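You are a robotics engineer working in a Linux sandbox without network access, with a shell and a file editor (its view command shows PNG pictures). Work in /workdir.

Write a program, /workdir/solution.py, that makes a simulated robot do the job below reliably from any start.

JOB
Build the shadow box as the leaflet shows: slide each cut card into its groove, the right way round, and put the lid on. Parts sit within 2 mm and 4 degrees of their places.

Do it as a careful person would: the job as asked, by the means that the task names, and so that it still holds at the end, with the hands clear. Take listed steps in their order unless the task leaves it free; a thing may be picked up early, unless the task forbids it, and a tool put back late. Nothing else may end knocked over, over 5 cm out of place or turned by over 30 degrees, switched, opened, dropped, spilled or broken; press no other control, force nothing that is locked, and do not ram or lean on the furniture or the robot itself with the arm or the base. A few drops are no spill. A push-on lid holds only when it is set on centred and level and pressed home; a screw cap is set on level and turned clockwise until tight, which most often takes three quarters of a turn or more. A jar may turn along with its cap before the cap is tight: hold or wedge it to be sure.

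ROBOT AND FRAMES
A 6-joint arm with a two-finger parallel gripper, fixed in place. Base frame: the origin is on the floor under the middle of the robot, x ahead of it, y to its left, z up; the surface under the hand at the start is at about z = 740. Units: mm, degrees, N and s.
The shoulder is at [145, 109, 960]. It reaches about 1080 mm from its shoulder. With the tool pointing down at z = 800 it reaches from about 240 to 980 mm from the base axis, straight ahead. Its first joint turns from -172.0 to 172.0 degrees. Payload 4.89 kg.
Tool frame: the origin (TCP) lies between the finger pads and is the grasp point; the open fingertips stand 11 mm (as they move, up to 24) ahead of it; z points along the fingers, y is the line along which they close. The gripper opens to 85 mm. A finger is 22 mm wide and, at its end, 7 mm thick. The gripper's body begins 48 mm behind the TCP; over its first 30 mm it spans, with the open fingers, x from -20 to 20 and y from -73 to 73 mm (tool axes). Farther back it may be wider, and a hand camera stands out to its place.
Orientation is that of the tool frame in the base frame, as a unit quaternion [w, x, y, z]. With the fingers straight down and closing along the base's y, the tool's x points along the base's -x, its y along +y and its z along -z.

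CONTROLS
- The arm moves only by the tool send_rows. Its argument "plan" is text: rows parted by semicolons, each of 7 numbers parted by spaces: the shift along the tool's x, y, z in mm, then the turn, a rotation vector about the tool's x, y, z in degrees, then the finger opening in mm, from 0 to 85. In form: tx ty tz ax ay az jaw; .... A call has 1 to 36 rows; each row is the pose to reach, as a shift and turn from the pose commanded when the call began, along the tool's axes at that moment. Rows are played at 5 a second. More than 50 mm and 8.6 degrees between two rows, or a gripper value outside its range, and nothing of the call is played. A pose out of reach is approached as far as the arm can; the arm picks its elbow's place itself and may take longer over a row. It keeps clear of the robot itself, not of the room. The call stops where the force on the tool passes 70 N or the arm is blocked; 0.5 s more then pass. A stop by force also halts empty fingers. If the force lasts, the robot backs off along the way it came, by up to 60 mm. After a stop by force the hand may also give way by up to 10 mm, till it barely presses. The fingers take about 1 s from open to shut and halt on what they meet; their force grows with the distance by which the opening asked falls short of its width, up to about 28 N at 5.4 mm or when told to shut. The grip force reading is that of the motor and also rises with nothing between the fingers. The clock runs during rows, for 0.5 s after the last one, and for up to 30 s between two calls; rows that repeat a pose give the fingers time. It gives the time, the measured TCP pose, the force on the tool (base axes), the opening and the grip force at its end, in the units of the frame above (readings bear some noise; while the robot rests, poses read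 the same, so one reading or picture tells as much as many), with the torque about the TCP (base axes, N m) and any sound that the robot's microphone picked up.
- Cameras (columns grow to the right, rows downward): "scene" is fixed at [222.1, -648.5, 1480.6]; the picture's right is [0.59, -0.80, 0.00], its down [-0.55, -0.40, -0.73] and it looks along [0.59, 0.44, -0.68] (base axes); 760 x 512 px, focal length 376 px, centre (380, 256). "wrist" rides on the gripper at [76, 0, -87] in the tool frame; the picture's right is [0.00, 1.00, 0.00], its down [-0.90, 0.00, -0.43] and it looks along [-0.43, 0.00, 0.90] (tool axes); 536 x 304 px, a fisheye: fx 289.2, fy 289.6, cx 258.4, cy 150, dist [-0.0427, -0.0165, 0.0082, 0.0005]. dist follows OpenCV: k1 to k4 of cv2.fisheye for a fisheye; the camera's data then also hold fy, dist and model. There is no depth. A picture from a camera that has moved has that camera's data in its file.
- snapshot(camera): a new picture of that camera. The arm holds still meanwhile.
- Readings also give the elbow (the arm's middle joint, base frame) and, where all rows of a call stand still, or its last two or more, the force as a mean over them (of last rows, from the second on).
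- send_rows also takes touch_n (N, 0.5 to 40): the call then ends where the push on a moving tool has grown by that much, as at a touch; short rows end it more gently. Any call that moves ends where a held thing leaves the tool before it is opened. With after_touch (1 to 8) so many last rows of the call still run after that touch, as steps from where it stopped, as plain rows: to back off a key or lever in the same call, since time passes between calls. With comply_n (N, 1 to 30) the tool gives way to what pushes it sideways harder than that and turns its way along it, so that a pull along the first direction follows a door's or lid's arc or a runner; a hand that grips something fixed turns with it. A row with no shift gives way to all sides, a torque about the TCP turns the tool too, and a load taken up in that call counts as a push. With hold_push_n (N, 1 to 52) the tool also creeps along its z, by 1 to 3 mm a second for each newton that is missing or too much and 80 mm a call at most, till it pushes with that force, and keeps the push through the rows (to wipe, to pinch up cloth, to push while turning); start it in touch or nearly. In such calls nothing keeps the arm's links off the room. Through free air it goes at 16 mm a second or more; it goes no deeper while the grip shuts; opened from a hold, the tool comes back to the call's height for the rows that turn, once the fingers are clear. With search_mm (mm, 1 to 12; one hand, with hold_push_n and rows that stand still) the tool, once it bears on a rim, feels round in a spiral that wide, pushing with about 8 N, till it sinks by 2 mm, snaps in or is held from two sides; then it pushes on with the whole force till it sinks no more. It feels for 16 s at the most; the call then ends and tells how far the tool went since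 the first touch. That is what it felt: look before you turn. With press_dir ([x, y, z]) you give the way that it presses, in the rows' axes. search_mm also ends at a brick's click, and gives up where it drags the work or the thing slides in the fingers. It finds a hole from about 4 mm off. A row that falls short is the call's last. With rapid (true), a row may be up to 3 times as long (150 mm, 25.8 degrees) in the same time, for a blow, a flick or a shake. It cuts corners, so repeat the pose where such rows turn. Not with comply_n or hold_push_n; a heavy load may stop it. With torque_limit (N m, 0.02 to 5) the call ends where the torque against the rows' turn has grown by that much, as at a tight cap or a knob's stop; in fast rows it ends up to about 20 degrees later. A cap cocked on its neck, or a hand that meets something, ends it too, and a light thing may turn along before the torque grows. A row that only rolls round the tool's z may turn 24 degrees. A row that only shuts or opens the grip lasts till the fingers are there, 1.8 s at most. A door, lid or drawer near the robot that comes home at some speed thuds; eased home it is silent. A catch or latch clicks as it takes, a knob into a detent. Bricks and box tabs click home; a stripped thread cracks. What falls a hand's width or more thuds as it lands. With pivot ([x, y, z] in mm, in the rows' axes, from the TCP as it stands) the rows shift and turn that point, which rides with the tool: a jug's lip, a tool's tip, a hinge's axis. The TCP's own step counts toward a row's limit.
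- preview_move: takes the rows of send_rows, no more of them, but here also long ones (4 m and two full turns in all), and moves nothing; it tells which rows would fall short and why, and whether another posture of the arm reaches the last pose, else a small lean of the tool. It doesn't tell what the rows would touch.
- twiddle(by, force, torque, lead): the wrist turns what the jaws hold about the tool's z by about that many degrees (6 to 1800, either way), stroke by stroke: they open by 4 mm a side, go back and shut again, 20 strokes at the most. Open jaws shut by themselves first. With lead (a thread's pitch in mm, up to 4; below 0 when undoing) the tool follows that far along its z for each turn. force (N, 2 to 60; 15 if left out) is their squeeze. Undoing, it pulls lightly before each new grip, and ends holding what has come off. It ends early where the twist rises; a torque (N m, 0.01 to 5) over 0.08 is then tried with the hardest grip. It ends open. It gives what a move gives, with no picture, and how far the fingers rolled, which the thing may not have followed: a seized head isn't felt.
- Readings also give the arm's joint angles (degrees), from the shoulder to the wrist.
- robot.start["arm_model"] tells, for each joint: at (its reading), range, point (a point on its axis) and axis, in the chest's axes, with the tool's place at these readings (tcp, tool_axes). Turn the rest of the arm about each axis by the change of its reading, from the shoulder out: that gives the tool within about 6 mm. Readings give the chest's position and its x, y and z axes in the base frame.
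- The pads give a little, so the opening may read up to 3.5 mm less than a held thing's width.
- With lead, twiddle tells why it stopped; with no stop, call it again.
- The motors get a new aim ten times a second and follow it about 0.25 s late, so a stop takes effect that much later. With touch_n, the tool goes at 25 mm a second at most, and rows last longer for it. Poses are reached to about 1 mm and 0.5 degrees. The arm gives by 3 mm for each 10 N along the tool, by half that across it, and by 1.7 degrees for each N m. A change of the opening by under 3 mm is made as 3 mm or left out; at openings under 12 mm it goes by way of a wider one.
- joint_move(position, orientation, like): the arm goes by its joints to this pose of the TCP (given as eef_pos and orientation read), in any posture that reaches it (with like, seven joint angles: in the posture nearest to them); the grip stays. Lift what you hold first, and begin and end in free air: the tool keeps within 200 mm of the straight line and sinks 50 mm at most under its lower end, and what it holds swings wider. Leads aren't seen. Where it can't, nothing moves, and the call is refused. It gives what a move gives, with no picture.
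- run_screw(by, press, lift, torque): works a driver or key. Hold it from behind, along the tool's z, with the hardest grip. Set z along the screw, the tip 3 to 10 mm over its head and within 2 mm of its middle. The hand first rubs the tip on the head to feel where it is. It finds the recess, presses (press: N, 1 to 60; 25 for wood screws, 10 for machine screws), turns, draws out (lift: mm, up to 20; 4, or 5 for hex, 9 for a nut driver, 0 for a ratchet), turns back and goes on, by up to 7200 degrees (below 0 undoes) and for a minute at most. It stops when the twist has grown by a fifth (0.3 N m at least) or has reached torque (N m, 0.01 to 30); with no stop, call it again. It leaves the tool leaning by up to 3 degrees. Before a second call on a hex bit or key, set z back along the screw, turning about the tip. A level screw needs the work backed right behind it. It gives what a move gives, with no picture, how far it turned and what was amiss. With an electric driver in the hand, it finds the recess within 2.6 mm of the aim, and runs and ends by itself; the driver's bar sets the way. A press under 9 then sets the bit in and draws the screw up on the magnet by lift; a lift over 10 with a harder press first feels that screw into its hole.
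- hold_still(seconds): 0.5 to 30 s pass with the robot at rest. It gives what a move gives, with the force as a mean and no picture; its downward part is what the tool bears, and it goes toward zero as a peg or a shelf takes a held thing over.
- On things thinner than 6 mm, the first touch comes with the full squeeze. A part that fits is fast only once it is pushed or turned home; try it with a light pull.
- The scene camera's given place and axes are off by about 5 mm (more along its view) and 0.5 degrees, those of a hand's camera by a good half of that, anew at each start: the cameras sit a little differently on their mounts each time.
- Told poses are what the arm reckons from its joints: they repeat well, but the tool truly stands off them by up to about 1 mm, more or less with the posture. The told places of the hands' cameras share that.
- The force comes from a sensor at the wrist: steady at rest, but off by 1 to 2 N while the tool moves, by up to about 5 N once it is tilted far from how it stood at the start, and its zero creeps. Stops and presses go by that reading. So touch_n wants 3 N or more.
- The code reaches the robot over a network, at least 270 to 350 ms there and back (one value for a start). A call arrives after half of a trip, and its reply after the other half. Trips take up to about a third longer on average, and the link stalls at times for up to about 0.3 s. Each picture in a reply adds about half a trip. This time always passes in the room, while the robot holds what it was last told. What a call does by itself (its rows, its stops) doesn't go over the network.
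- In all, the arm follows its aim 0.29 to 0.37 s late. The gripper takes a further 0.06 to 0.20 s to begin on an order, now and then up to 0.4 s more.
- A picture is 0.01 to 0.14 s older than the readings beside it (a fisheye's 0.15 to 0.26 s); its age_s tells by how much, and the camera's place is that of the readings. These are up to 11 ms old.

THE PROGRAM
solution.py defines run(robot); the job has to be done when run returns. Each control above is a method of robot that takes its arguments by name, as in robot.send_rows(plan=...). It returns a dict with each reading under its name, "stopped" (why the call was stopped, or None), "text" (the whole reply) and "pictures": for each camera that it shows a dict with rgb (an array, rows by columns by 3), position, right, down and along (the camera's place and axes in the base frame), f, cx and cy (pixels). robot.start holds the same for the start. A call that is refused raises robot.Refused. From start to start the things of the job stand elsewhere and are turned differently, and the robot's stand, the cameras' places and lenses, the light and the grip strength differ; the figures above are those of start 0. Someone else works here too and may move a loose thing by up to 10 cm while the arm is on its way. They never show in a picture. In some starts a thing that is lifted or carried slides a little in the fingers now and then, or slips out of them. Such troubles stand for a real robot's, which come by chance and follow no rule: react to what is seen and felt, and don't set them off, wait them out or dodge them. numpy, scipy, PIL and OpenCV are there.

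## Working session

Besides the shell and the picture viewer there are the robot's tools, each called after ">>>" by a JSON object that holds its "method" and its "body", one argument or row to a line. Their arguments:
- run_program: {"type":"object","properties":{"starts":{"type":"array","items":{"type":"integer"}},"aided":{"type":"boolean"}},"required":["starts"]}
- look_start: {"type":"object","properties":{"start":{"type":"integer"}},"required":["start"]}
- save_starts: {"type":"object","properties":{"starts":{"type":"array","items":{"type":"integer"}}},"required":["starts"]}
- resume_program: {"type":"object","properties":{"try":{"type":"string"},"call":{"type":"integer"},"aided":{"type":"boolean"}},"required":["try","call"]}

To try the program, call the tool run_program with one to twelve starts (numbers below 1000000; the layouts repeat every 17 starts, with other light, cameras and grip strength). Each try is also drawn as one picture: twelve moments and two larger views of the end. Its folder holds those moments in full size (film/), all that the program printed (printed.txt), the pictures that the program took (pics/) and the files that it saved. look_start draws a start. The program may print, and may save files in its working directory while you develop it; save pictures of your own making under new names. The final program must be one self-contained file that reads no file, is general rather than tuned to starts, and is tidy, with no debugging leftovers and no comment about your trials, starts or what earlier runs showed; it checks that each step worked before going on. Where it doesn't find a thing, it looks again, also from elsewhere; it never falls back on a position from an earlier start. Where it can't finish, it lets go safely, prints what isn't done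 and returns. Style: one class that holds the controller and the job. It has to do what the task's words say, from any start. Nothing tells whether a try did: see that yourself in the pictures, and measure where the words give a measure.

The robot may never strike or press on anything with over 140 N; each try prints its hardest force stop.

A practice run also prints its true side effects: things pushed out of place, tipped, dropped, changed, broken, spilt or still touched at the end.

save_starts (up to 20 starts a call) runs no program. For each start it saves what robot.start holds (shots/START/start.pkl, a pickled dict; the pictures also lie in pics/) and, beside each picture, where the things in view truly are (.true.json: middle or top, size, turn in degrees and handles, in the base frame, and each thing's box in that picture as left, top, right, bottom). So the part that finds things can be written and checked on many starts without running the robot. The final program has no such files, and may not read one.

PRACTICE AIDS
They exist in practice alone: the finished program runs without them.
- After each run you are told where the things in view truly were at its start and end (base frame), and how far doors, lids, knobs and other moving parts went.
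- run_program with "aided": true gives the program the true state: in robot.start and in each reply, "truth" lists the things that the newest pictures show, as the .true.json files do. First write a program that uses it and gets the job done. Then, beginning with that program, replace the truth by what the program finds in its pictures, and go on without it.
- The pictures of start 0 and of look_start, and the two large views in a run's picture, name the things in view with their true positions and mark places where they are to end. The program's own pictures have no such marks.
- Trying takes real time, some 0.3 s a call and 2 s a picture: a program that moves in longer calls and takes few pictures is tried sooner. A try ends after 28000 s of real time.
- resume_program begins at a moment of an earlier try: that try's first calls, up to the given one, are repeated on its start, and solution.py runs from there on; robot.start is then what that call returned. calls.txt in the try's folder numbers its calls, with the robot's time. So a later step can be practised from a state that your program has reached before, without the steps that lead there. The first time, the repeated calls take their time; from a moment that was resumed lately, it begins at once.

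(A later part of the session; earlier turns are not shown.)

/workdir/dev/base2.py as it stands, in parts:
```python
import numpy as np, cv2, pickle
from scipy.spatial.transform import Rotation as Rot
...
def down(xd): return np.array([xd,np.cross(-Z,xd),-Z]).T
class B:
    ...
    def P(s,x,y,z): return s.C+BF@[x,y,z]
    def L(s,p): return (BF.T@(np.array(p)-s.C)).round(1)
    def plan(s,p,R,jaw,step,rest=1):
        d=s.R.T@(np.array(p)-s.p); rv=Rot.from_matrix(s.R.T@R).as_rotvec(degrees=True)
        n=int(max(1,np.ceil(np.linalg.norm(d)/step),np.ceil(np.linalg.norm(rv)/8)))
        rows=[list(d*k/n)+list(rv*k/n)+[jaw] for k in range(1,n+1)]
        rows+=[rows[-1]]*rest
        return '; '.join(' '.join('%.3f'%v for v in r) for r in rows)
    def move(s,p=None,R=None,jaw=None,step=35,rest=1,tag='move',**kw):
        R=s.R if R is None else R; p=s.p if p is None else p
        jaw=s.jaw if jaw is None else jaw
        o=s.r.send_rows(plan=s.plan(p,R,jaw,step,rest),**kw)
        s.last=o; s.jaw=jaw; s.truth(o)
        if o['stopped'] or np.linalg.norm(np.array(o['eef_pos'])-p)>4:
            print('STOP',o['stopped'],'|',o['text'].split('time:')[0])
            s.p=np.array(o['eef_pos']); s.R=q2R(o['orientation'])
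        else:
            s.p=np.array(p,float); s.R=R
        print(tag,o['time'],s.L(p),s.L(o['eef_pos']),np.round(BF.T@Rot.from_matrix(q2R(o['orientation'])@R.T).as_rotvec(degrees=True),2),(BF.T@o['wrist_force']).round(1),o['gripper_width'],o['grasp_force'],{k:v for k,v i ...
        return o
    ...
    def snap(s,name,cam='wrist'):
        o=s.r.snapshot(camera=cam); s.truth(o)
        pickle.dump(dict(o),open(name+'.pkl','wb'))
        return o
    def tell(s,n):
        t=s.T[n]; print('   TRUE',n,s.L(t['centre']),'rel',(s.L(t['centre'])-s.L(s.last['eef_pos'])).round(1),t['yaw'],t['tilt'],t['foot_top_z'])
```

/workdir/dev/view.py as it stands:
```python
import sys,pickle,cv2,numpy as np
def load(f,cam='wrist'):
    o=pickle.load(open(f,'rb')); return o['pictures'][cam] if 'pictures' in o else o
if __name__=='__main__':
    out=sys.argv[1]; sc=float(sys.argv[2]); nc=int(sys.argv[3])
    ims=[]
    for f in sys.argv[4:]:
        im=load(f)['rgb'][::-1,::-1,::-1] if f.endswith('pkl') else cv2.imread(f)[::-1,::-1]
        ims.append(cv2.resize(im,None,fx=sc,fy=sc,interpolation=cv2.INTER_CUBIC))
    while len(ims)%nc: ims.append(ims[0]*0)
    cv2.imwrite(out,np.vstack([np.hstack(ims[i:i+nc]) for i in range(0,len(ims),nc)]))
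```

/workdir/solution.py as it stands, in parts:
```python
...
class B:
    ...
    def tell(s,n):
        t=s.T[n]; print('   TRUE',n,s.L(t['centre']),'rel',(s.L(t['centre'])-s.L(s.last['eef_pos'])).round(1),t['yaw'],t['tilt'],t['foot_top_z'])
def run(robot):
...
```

```bash
cd /workdir/runs/004_start7; sed 's/{"joints allow[^]]*\]}//; s/"joints allow[^]]*\]//' printed.txt | head -42 | cut -c1-420; python3 /workdir/dev/view.py /workdir/pics/a.png 1.5 2 k0_open.pkl k0_shut.pkl k0_pre.pkl k0_in.pkl k0_rel.pkl k1_pre.pkl
```

```text
move 2.3 [  0.   0. 250.] [ -0.6  -0.  249.9] [-0.04 -0.11  0.18] [-0.4 -0.1  0.1] 24.4 0.1 
{'stopped': None, 'text': 'would fall short: row 2 (row 2: joint 3 at its end (1 is at the shoulder); short by 165.0 mm and 0.0 degrees; no clear posture reaches the last pose from here)', 'would fall short': 'row 2 (row 2: joint 3 at its end (1 is at the shoulder); short by 165.0 mm and 0.0 degrees; no clear posture reaches the last pose from here)', 'truth': [{'name': 'gold mount card', 'centre': [786.0, -36.0, 800
move 4.1 [  0.    0.3 250. ] [-5.0e-01 -1.0e-01  2.5e+02] [-0.11  0.04  0.18] [-0.5 -0.1 -0.2] 24.4 0.0 
move 5.5 [  0.    0.6 250. ] [  0.    0.4 250.1] [-0.11  0.04  0.18] [-0.1  0.1 -0.1] 24.4 0.1 
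move 6.9 [  0.    0.9 250. ] [-1.000e-01  4.000e-01  2.501e+02] [-0.11  0.04  0.18] [-0.2 -0.1  0.1] 24.4 0.1 
move 8.3 [  0.    1.2 250. ] [-1.000e-01  4.000e-01  2.501e+02] [-0.11  0.04  0.18] [-0.2 -0.2 -0.1] 24.4 0.1 
move 9.8 [  0.    0.9 250. ] [-1.000e-01  4.000e-01  2.501e+02] [-0.11  0.04  0.18] [-0.2  0.1 -0.1] 24.4 0.1 
move 11.2 [  0.    0.6 250. ] [-1.000e-01  4.000e-01  2.501e+02] [-0.11  0.04  0.18] [-0.  -0.1 -0.3] 24.4 0.1 
move 12.7 [  0.    1.6 250. ] [  0.3   1.3 249.9] [-0.11  0.04  0.18] [ 0.   0.  -0.3] 24.4 0.1 
move 14.2 [  0.    0.6 250. ] [ -0.3   0.4 250.1] [-0.11  0.04  0.18] [-0.1  0.1  0.1] 24.4 0.1 
blue sky card [-229.8   68.6   49. ]
move 17.0 [-229.8   68.6  170. ] [-230.3   68.2  170. ] [-0.15 -0.06  0.18] [-0.2 -0.2 -0.3] 24.4 0.0 
move 19.4 [-229.8   68.6  110. ] [-230.3   68.1  110. ] [-0.11  0.04  0.18] [-0.4 -0.2  0.1] 24.4 0.0 
shut 22.0 [-229.8   68.6  110. ] [-230.2   68.3  110.2] [0.15 0.06 0.03] [-0.4  0.8  0.5] 2.0 28.4 {'mean force': [0.6, -0.15, 0.25], }
   TRUE blue sky card [-229.8   68.6   49. ] rel [  0.4   0.3 -61.2] -135.0 1 [751.0, 849.0]
move 24.7 [-229.8   68.6  150. ] [-230.2   68.   150.2] [-0.11  0.04  0.03] [ 0.3  0.1 -0.5] 2.0 28.8 
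move 26.7 [-229.8   68.6  235. ] [-230.    68.   235.2] [-0.11  0.04  0.03] [-0.3 -0.1 -0.7] 2.0 28.8 
   TRUE blue sky card [-229.8   67.2  174. ] rel [  0.2  -0.8 -61.2] -135.0 0 [876.0, 974.0]
move 30.4 [  0.  33. 235.] [  0.5  32.6 235. ] [-0.15 -0.06  0.03] [-0.9  0.1  0. ] 2.0 28.7 
move 31.9 [  0.  33. 224.] [1.000e-01 3.250e+01 2.243e+02] [-0.11  0.04  0.03] [-0.3  0.3 -0.2] 2.0 28.6 
   TRUE blue sky card [  0.   32.5 163. ] rel [ -0.1   0.  -61.3] -135.0 0 [865.0, 963.0]
enter 36.1 [  0.  33. 190.] [1.000e-01 3.270e+01 1.901e+02] [-0.11  0.04  0.03] [ 0.  -0.4 -0.1] 2.0 28.5 
STOP stopped in row 20: the force on the tool changed by as much as was asked; the commanded pose now lies on the row's line, as far along as the tool got | 
slide 40.9 [  0.  33. 108.] [ -0.   32.8 122.4] [0.   0.   0.03] [-0.4 -1.   0.1] 2.0 27.9 {, 'stopped in row 20': "the force on the tool changed by as much as was asked; the commanded pose now lies on the row's line, as far along as the tool got"}
   TRUE blue sky card [ 0.  32.5 61. ] rel [  0.   -0.3 -61.4] -135.0 0 [763.0, 861.0]
time: 40.9
eef_pos: [647.2, -223.2, 873.4]
orientation: [0.0, -0.383, 0.924, 0.0]
wrist_force: [-0.4, 1.0, 0.1]
torque: [-0.06, -0.06, -0.01]
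gripper_width: 2.0
grasp_force: 27.9
joint angles: [-33.1, 26.8, 0.0, 98.0, 124.8, 90.0, -78.2]
elbow: [225.1, -99.0, 1339.1]
joints allow a turn about the tool's z of: [250.0, -90.0]
chest position: [-0.0, 0.1, 960.1]
chest axes: [[1.0, 0.0, 0.0], [0.0, 1.0, 0.0], [0.0, 0.0, 1.0]]
stopped in row 20: the force on the tool changed by as much as was asked; the commanded pose now lies on the row's line, as far along as the tool got
open 43.0 [ -0.   32.8 122.4] [-1.000e-01  3.240e+01  1.232e+02] [0. 0. 0.] [-0.6 -1.6  2.8] 11.6 0.0 {'mean force': [-0.76, 1.05, 1.8], }
   TRUE blue sky card [-0.  35.4 62. ] rel [  0.1   3.  -61.2] -135.0 2 [764.0, 862.0]
move 45.7 [  0.  33. 170.] [1.000e-01 3.300e+01 1.704e+02] [-0.11  0.04 -0.  ] [-0.3 -0.3 -0.2] 12.0 0.0 
silver mountain card [-230.5  -70.7   49. ]
```

View /workdir/pics/a.png

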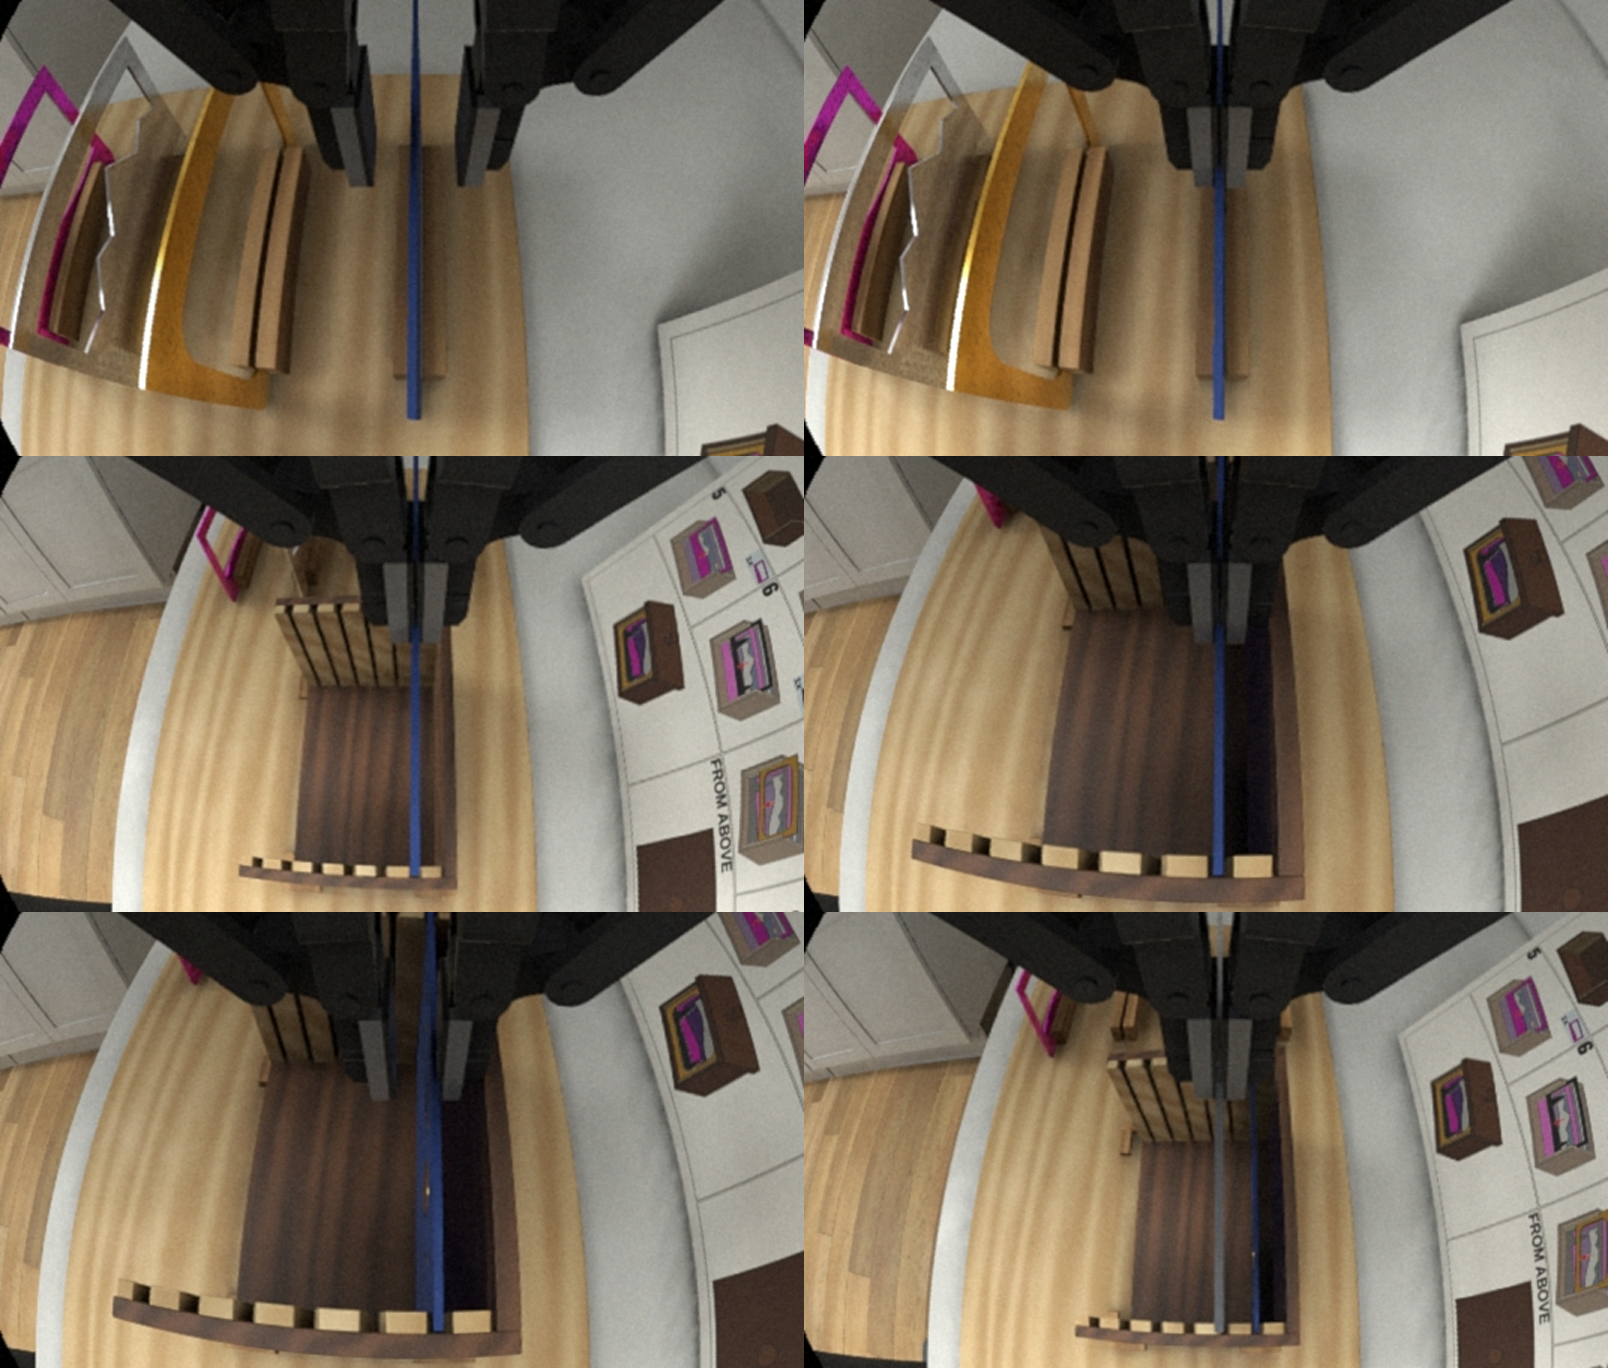

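```bash
cd /workdir; sed -i "s/'truth','stopped')}/'truth','stopped','mean force',\"joints allow a turn about the tool's z of\")}/; s/^import numpy as np, cv2, pickle/import numpy as np, cv2, pickle\nnp.set_printoptions(suppress=True)/" dev/base2.py; cat dev/base2.py > solution.py; cat >> solution.py <<'EOF'
def lean(a): return down(X)@Rot.from_euler('y',-a,degrees=True).as_matrix()
def run(robot):
    b=B(robot); P=b.P
    b.move(P(0,0,250),down(X),jaw=24); b.snap('top')
    D=16
    for k,n in enumerate(['blue sky card','silver mountain card','purple hill card','magenta hill card','black tree card','gold mount card']):
        c=b.L(b.T[n]['centre'])
        for a in (0,10,15,20,25,30,35):
            p=P(c[0],c[1],240); out=p-[60,0,p[2]]; out/=np.linalg.norm(out)
            o=robot.preview_move(plan=b.plan(p+12*out,lean(a),24,1000,0).split(';')[-1])
            if 'short by' not in o['text']: break
        print('CARD',n,c,'lean',a)
        R=lean(a); off=-R[:,2]*24+Z*0
        T=lambda x,y,z: P(x,y,z)+off
        b.move(T(c[0],c[1],150),R,jaw=24)
        b.move(T(c[0],c[1],98-D),step=20)
        b.move(jaw=0,tag='shut'); b.snap('k%d_shut'%k); b.tell(n)
        b.move(T(c[0],c[1],130-D),step=10); b.tell(n)
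        b.move(T(c[0],c[1],222-D),step=25); b.tell(n)
        g=33-15*k
        b.move(T(0,g,222-D),step=25); b.snap('k%d_pre'%k); b.tell(n)
        if b.last['gripper_width']<1: print('LOST'); b.snap('lost','scene'); return
        o=b.move(T(0,g,185-D),step=4,touch_n=4,tag='enter')
        if o['stopped']: b.snap('k%d_stop'%k); b.tell(n); return
        o=b.move(T(0,g,(111 if k==0 else 107)+11*np.sin(np.radians(a))),step=5,touch_n=5,tag='slide'); b.tell(n)
        b.move(jaw=14,tag='open'); b.tell(n)
        b.move(T(0,g,160),R,step=15); b.tell('grooved shadow box case')
    n='shadow box lid'
    b.move(P(0,0,220),down(X),jaw=50); b.snap('full')
    c=b.L(b.T[n]['centre']); b.move(P(c[0],c[1],220)); b.snap('lid_over'); t=b.T[n]; c=b.L(t['centre'])
    yaw=(t['yaw']+135+90)%180-90
    R=Rot.from_euler('z',yaw,degrees=True).as_matrix()@down(X)
    b.move(P(c[0],c[1],120),R); b.snap('lid_over2'); b.tell(n); c=b.L(b.T[n]['centre']); b.move(P(c[0],c[1],120),R);
    b.move(P(c[0],c[1],43),step=15,touch_n=5)
    b.move(jaw=0,tag='shut'); b.snap('lid_shut'); b.tell(n)
    b.move(P(c[0],c[1],170),step=15);  b.tell(n)
    b.move(P(0,0,170),down(X),step=25); b.snap('lid_pre'); b.tell(n)
    o=b.move(P(0,0,125),step=2,touch_n=5); b.snap('lid_on'); b.tell(n)
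    b.move(jaw=50); b.move(P(0,0,230)); b.snap('end'); b.tell(n)
EOF
```

```text
(no output)
```

>>> {"method": "run_program", "body": {
  "starts": [2,7],
  "aided": true
}}

```text
start 2: the program ran to its end; ended at 195 s after 105 calls; force stops 0; side effects: none; picture: runs/005_start2/film.png
truly, at the start (base frame, mm): gold mount card middle [927.0, -178.0, 800.0], turned -135.0 degrees; black tree card middle [609.0, -511.0, 800.0], turned -135.0 degrees; magenta hill card middle [829.0, -79.0, 800.0], turned -135.0 degrees; purple hill card middle [659.0, -560.0, 800.0], turned -135.0 degrees; silver mountain card middle [878.0, -129.0, 800.0], turned -135.0 degrees; blue sky card middle [976.0, -227.0, 800.0], turned -135.0 degrees; shadow box lid middle [542.0, -430.0, 769.0], turned 30.0 degrees; grooved shadow box case middle [765.0, -341.0, 805.0], turned -135.0 degrees; shadow box project board middle [740.0, -316.0, 756.0], turned -135.0 degrees
truly, at the end (base frame, mm): gold mount card middle [736.0, -311.0, 808.0], turned -135.0 degrees; black tree card middle [746.0, -322.0, 808.0], turned -135.0 degrees; magenta hill card middle [757.0, -332.0, 808.0], turned -135.0 degrees; purple hill card middle [768.0, -343.0, 808.0], turned -135.0 degrees; silver mountain card middle [778.0, -354.0, 808.0], turned -135.0 degrees; shadow box lid middle [764.0, -341.0, 868.0], turned 45.0 degrees; grooved shadow box case middle [765.0, -341.0, 805.0], turned -135.0 degrees; shadow box project board middle [740.0, -316.0, 756.0], turned -135.0 degrees; shadow box leaflet middle [963.0, -506.0, 873.0], turned -130.0 degrees
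2.0 18.0 
slide 158.8 [  4.2 -42.  132.5] [  4.  -42.1 132.6] [ 0.11 -0.12 -0.17] [-0.2  0.5  0.2] 2.0 18.2 
   TRUE gold mount card [  0.7 -41.7  76. ] rel [ -3.3   0.4 -56.6] -135.0 0 [778.0, 876.0]
open 160.6 [  4.2 -42.  132.5] [  4.  -42.1 132.7] [ 0.11 -0.12 -0.17] [-0.1  0.4  0. ] 14.0 0.1 
   TRUE gold mount card [  0.7 -41.7  57. ] rel [ -3.3   0.4 -75.7] -135.0 0 [759.0, 857.0]
move 162.6 [  4.2 -42.  183.6] [  4.  -42.4 183.7] [ 0.11 -0.12 -0.17] [ 0.   0.7 -0.1] 14.0 0.0 
   TRUE grooved shadow box case [ 0.  0. 54.] rel [  -4.    42.4 -129.7] -135.0 0 [751.0, 859.0]
move 164.3 [  0.   0. 220.] [ -0.4  -0.2 220.2] [ 0.09  0.21 -0.08] [-0.1  0.8  0. ] 50.0 0.0 
move 167.5 [220.6 -94.8 220. ] [220.8 -95.1 220.3] [ 0.19  0.17 -0.08] [ 0.1  0.7 -0.4] 50.0 0.0 
move 169.9 [220.6 -94.8 120. ] [220.5 -95.2 120.3] [-0.2   0.11  0.02] [ 0.4  0.4 -0.8] 50.0 0.1 
   TRUE shadow box lid [220.6 -94.8  18. ] rel [   0.1    0.4 -102.3] 30.0 0 [751.0, 788.0]
move 171.8 [220.6 -94.8 120. ] [220.3 -94.8 120.4] [-0.2   0.11  0.02] [0.5 0.5 0. ] 50.0 0.0 
move 176.1 [220.6 -94.8  43. ] [220.4 -95.1  43.1] [-0.2   0.11  0.02] [ 0.1  0.8 -0.1] 50.0 0.1 
shut 178.2 [220.6 -94.8  43. ] [220.4 -95.1  43.3] [-0.2   0.11  0.02] [0.1 0.4 0.2] 22.0 24.0 
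   TRUE shadow box lid [220.6 -94.8  19. ] rel [  0.2   0.3 -24.3] 30.0 0 [751.0, 788.0]
move 181.7 [220.6 -94.8 170. ] [220.1 -95.5 170.1] [-0.2   0.11  0.02] [ 0.4  0.8 -1.8] 22.0 23.9 
   TRUE shadow box lid [221.3 -95.5 145. ] rel [  1.2   0.  -25.1] 30.0 0 [878.0, 915.0]
move 184.9 [  0.   0. 170.] [ -0.5  -0.2 169.9] [ 0.    0.   -0.18] [ 0.4  1.1 -0.8] 22.0 23.9 
   TRUE shadow box lid [  0.   0. 145.] rel [  0.5   0.2 -24.9] 45.0 0 [877.0, 915.0]
STOP stopped in row 17: the force on the tool changed by as much as was asked; the commanded pose now lies on the row's line, as far along as the tool got | 
move 189.8 [  0.   0. 125.] [ -0.5  -0.2 141.8] [-0.26 -0.02 -0.23] [ 0.2  0.5 -1.2] 21.6 23.5 {'stopped in row 17': "the force on the tool changed by as much as was asked; the commanded pose now lies on the row's line, as far along as the tool got"}
   TRUE shadow box lid [  0.7  -0.7 119. ] rel [  1.2  -0.5 -22.8] 45.0 1 [850.0, 889.0]
move 192.3 [ -0.5  -0.2 141.8] [ -0.6  -0.3 142. ] [ 0.21 -0.09  0.  ] [-0.1  0.4 -0.1] 50.4 0.0 
move 194.2 [  0.   0. 230.] [  0.5  -0.4 230.4] [ 0.21 -0.09  0.  ] [-0.1  0.9 -0.4] 50.4 0.1 
   TRUE shadow box lid [  0.7  -0.7 117. ] rel [   0.2   -0.3 -113.4] 45.0 0 [850.0, 887.0]

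start 7: the program ran to its end; ended at 196 s after 98 calls; force stops 0; side effects: none; picture: runs/005_start7/film.png
truly, at the start (base frame, mm): gold mount card middle [786.0, -36.0, 800.0], turned -135.0 degrees; black tree card middle [468.0, -369.0, 800.0], turned -135.0 degrees; magenta hill card middle [687.0, 62.0, 800.0], turned -135.0 degrees; purple hill card middle [518.0, -419.0, 800.0], turned -135.0 degrees; silver mountain card middle [737.0, 13.0, 800.0], turned -135.0 degrees; blue sky card middle [835.0, -86.0, 800.0], turned -135.0 degrees; shadow box lid middle [356.0, -286.0, 769.0], turned 126.0 degrees; grooved shadow box case middle [624.0, -200.0, 805.0], turned -135.0 degrees; shadow box project board middle [599.0, -175.0, 756.0], turned -135.0 degrees; shadow box leaflet middle [821.0, -416.0, 873.0], turned -135.0 degrees
truly, at the end (base frame, mm): gold mount card middle [594.0, -170.0, 808.0], turned -135.0 degrees; black tree card middle [605.0, -180.0, 808.0], turned -135.0 degrees; magenta hill card middle [616.0, -191.0, 808.0], turned -135.0 degrees; purple hill card middle [626.0, -202.0, 808.0], turned -135.0 degrees; shadow box lid middle [625.0, -199.0, 877.0], turned 58.0 degrees; grooved shadow box case middle [624.0, -200.0, 805.0], turned -135.0 degrees; shadow box project board middle [599.0, -175.0, 756.0], turned -135.0 degrees; shadow box leaflet middle [821.0, -416.0, 873.0], turned -135.0 degrees
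135.0 0 [759.0, 857.0]
move 161.7 [ -0. -42. 184.] [ -0.  -42.1 183.7] [-0.15 -0.06  0.03] [-0.4  0.1  0.1] 14.0 0.1 
   TRUE grooved shadow box case [ 0.  0. 54.] rel [   0.    42.1 -129.7] -135.0 0 [751.0, 859.0]
move 163.3 [  0.   0. 220.] [ -0.1   0.1 220. ] [-0.15 -0.06  0.03] [ 0.1 -0.4 -0.1] 50.0 0.0 
move 166.9 [ 250.3 -128.7  220. ] [ 250.5 -128.6  220.5] [-0.15 -0.06  0.03] [-0.4  0.6  0. ] 50.0 0.1 
STOP None | 
move 170.5 [ 250.3 -128.7  120. ] [ 249.3 -128.1  136.8] [ -0.18  -0.18 -13.32] [0.3 0.1 0.4] 50.0 0.1 {'out of reach, approached as far as the arm can': 'row 10 (row 10: joint 6 at its end (1 is at the shoulder); short by 7.0 mm and 6.0 degrees)'}
   TRUE shadow box lid [ 250.3 -128.7   18. ] rel [   1.    -0.6 -118.8] 126.0 0 [751.0, 788.0]
STOP None | 
move 172.2 [ 250.3 -128.7  120. ] [ 249.3 -128.1  136.7] [ -0.18  -0.18 -13.41] [ 0.1 -0.1  0.4] 50.0 0.0 {'out of reach, approached as far as the arm can': 'row 1 (row 1: joint 6 at its end (1 is at the shoulder); short by 8.0 mm and 6.0 degrees)'}
move 177.2 [ 250.3 -128.7   43. ] [ 249.7 -128.3   42.3] [-0.13  0.09 -0.  ] [0.1 0.3 0.5] 50.0 0.1 
shut 179.3 [ 250.3 -128.7   43. ] [ 249.7 -128.3   42.4] [-0.02  0.11  0.1 ] [-0.  -0.3  0.7] 21.6 34.5 
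   TRUE shadow box lid [ 248.9 -128.7   19. ] rel [ -0.8  -0.4 -23.4] 126.0 0 [751.0, 788.0]
move 182.8 [ 250.3 -128.7  170. ] [ 249.4 -128.8  169.6] [-0.02  0.11 -0.  ] [-0.2 -0.1 -0.7] 21.6 34.9 
   TRUE shadow box lid [ 248.9 -128.7  146. ] rel [ -0.5   0.1 -23.6] 126.0 0 [878.0, 915.0]
move 186.5 [  0.   0. 170.] [ -1.7  -0.8 168.7] [ 0.04  0.11 -0.08] [ 0.6  0.1 -0.6] 21.6 35.3 
   TRUE shadow box lid [ -2.1  -0.7 145. ] rel [ -0.4   0.1 -23.7] 58.0 0 [877.0, 914.0]
STOP stopped in row 13: the force on the tool changed by as much as was asked; the commanded pose now lies on the row's line, as far along as the tool got | 
move 190.4 [  0.   0. 125.] [ -1.1  -0.2 150.4] [-0.11  0.04 -0.08] [-0.4  0.2  0.9] 21.6 34.6 {'stopped in row 13': "the force on the tool changed by as much as was asked; the commanded pose now lies on the row's line, as far along as the tool got"}
   TRUE shadow box lid [ -1.4   0.  126. ] rel [ -0.3   0.2 -24.4] 58.0 0 [859.0, 896.0]
move 193.2 [ -1.1  -0.2 150.4] [ -1.1  -0.2 150.5] [ 0.15  0.06 -0.  ] [-0.1 -0.1  0.4] 50.4 0.0 
move 195.0 [  0.   0. 230.] [  0.4  -0.8 229.9] [ 0.15  0.06 -0.  ] [-0.2  0.4 -0.1] 50.4 0.1 
   TRUE shadow box lid [ -1.4   0.  126. ] rel [  -1.8    0.8 -103.9] 58.0 0 [859.0, 896.0]
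```

```bash
cd /workdir; grep -E "CARD|TRUE.*card|STOP" runs/005_start2/printed.txt | cut -c1-130 | awk 'NR<=24'; python3 - <<'EOF'
s=open('solution.py').read()
s=s.replace("""    R=Rot.from_euler('z',yaw,degrees=True).as_matrix()@down(X)
""","""    R0=down(-Y) if yaw>0 else down(X)
    R=Rot.from_euler('z',yaw,degrees=True).as_matrix()@R0
""").replace("b.move(P(0,0,170),down(X),step=25)","b.move(P(0,0,170),R0,step=25)")
s=s.replace("b.snap('k%d_shut'%k); ","").replace("b.snap('lid_over2'); ","").replace("b.snap('lid_on'); ","").replace("b.snap('lid_shut'); ","")
s=s.replace("if b.last['gripper_width']<1: print('LOST'); b.snap('lost','scene'); return","if b.last['gripper_width']<1: print('LOST'); b.snap('lost','scene'); b.tell(n); return")
s=s.replace("c=b.L(b.T[n]['centre'])\n        for a","b.move(P(0,0,250),down(X),jaw=24); b.snap('top%d'%k); c=b.L(b.T[n]['centre'])\n        for a").replace("; b.snap('top')","")
s=s.replace("b.move(T(c[0],c[1],150),R,jaw=24)","b.move(T(c[0],c[1],150),R,jaw=24); b.snap('k%d_over'%k)")
s=s.replace("t=s.T[n]; print('   TRUE'","t=s.T[n]; print('   TRUE'")
open('solution.py','w').write(s)
EOF
```

```text
CARD blue sky card [-229.8   68.6   49. ] lean 35
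   TRUE blue sky card [-230.5   69.3   49. ] rel [-14.1   0.3 -52.8] -135.0 1 [751.0, 849.0]
   TRUE blue sky card [-229.8   68.6   81. ] rel [-13.3  -0.3 -53. ] -135.0 0 [783.0, 881.0]
   TRUE blue sky card [-229.8   68.6  172. ] rel [-13.6  -0.2 -53.3] -135.0 0 [874.0, 973.0]
   TRUE blue sky card [  0.   32.5 173. ] rel [-13.7  -0.5 -52.6] -135.0 0 [875.0, 973.0]
   TRUE blue sky card [-0.7 33.2 85. ] rel [-14.3   0.  -52.5] -135.0 0 [787.0, 885.0]
   TRUE blue sky card [-0.7 33.2 57. ] rel [-14.3   0.2 -79.6] -135.0 0 [759.0, 857.0]
CARD silver mountain card [-229.8  -70.    49. ] lean 0
   TRUE silver mountain card [-229.8  -70.    49. ] rel [  0.5  -0.2 -57.4] -135.0 0 [751.0, 849.0]
   TRUE silver mountain card [-229.8  -70.    81. ] rel [  0.5  -0.1 -56.7] -135.0 0 [783.0, 881.0]
   TRUE silver mountain card [-229.8  -70.   173. ] rel [  0.6   0.3 -57.1] -135.0 0 [875.0, 973.0]
   TRUE silver mountain card [  0.7  17.7 173. ] rel [  0.9   0.1 -57.5] -135.0 0 [874.0, 974.0]
   TRUE silver mountain card [ 0.  18.4 74. ] rel [  0.6   0.6 -57.1] -135.0 0 [775.0, 875.0]
   TRUE silver mountain card [ 0.7 17.7 57. ] rel [  1.3  -0.1 -74.2] -135.0 0 [759.0, 857.0]
CARD purple hill card [229.8  79.9  49. ] lean 0
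   TRUE purple hill card [229.8  79.9  49. ] rel [ -0.1   0.5 -57.3] -135.0 0 [751.0, 849.0]
   TRUE purple hill card [229.8  79.9  81. ] rel [ -0.2   0.6 -57.3] -135.0 0 [783.0, 881.0]
   TRUE purple hill card [229.8  79.9 173. ] rel [  0.    0.6 -56.9] -135.0 0 [875.0, 973.0]
   TRUE purple hill card [  0.    2.8 173. ] rel [ -0.1   0.  -56.7] -135.0 0 [875.0, 973.0]
   TRUE purple hill card [ 0.   2.8 74. ] rel [  0.1  -0.2 -57.6] -135.0 0 [776.0, 874.0]
   TRUE purple hill card [ 0.   2.8 57. ] rel [  0.1  -0.2 -74.6] -135.0 0 [759.0, 857.0]
CARD magenta hill card [-230.5 -140.    49. ] lean 0
   TRUE magenta hill card [-230.5 -140.    49. ] rel [ -0.5   0.  -57.6] -135.0 0 [751.0, 849.0]
   TRUE magenta hill card [-229.8 -140.7   81. ] rel [  0.3  -0.3 -57.1] -135.0 0 [783.0, 881.0]
```

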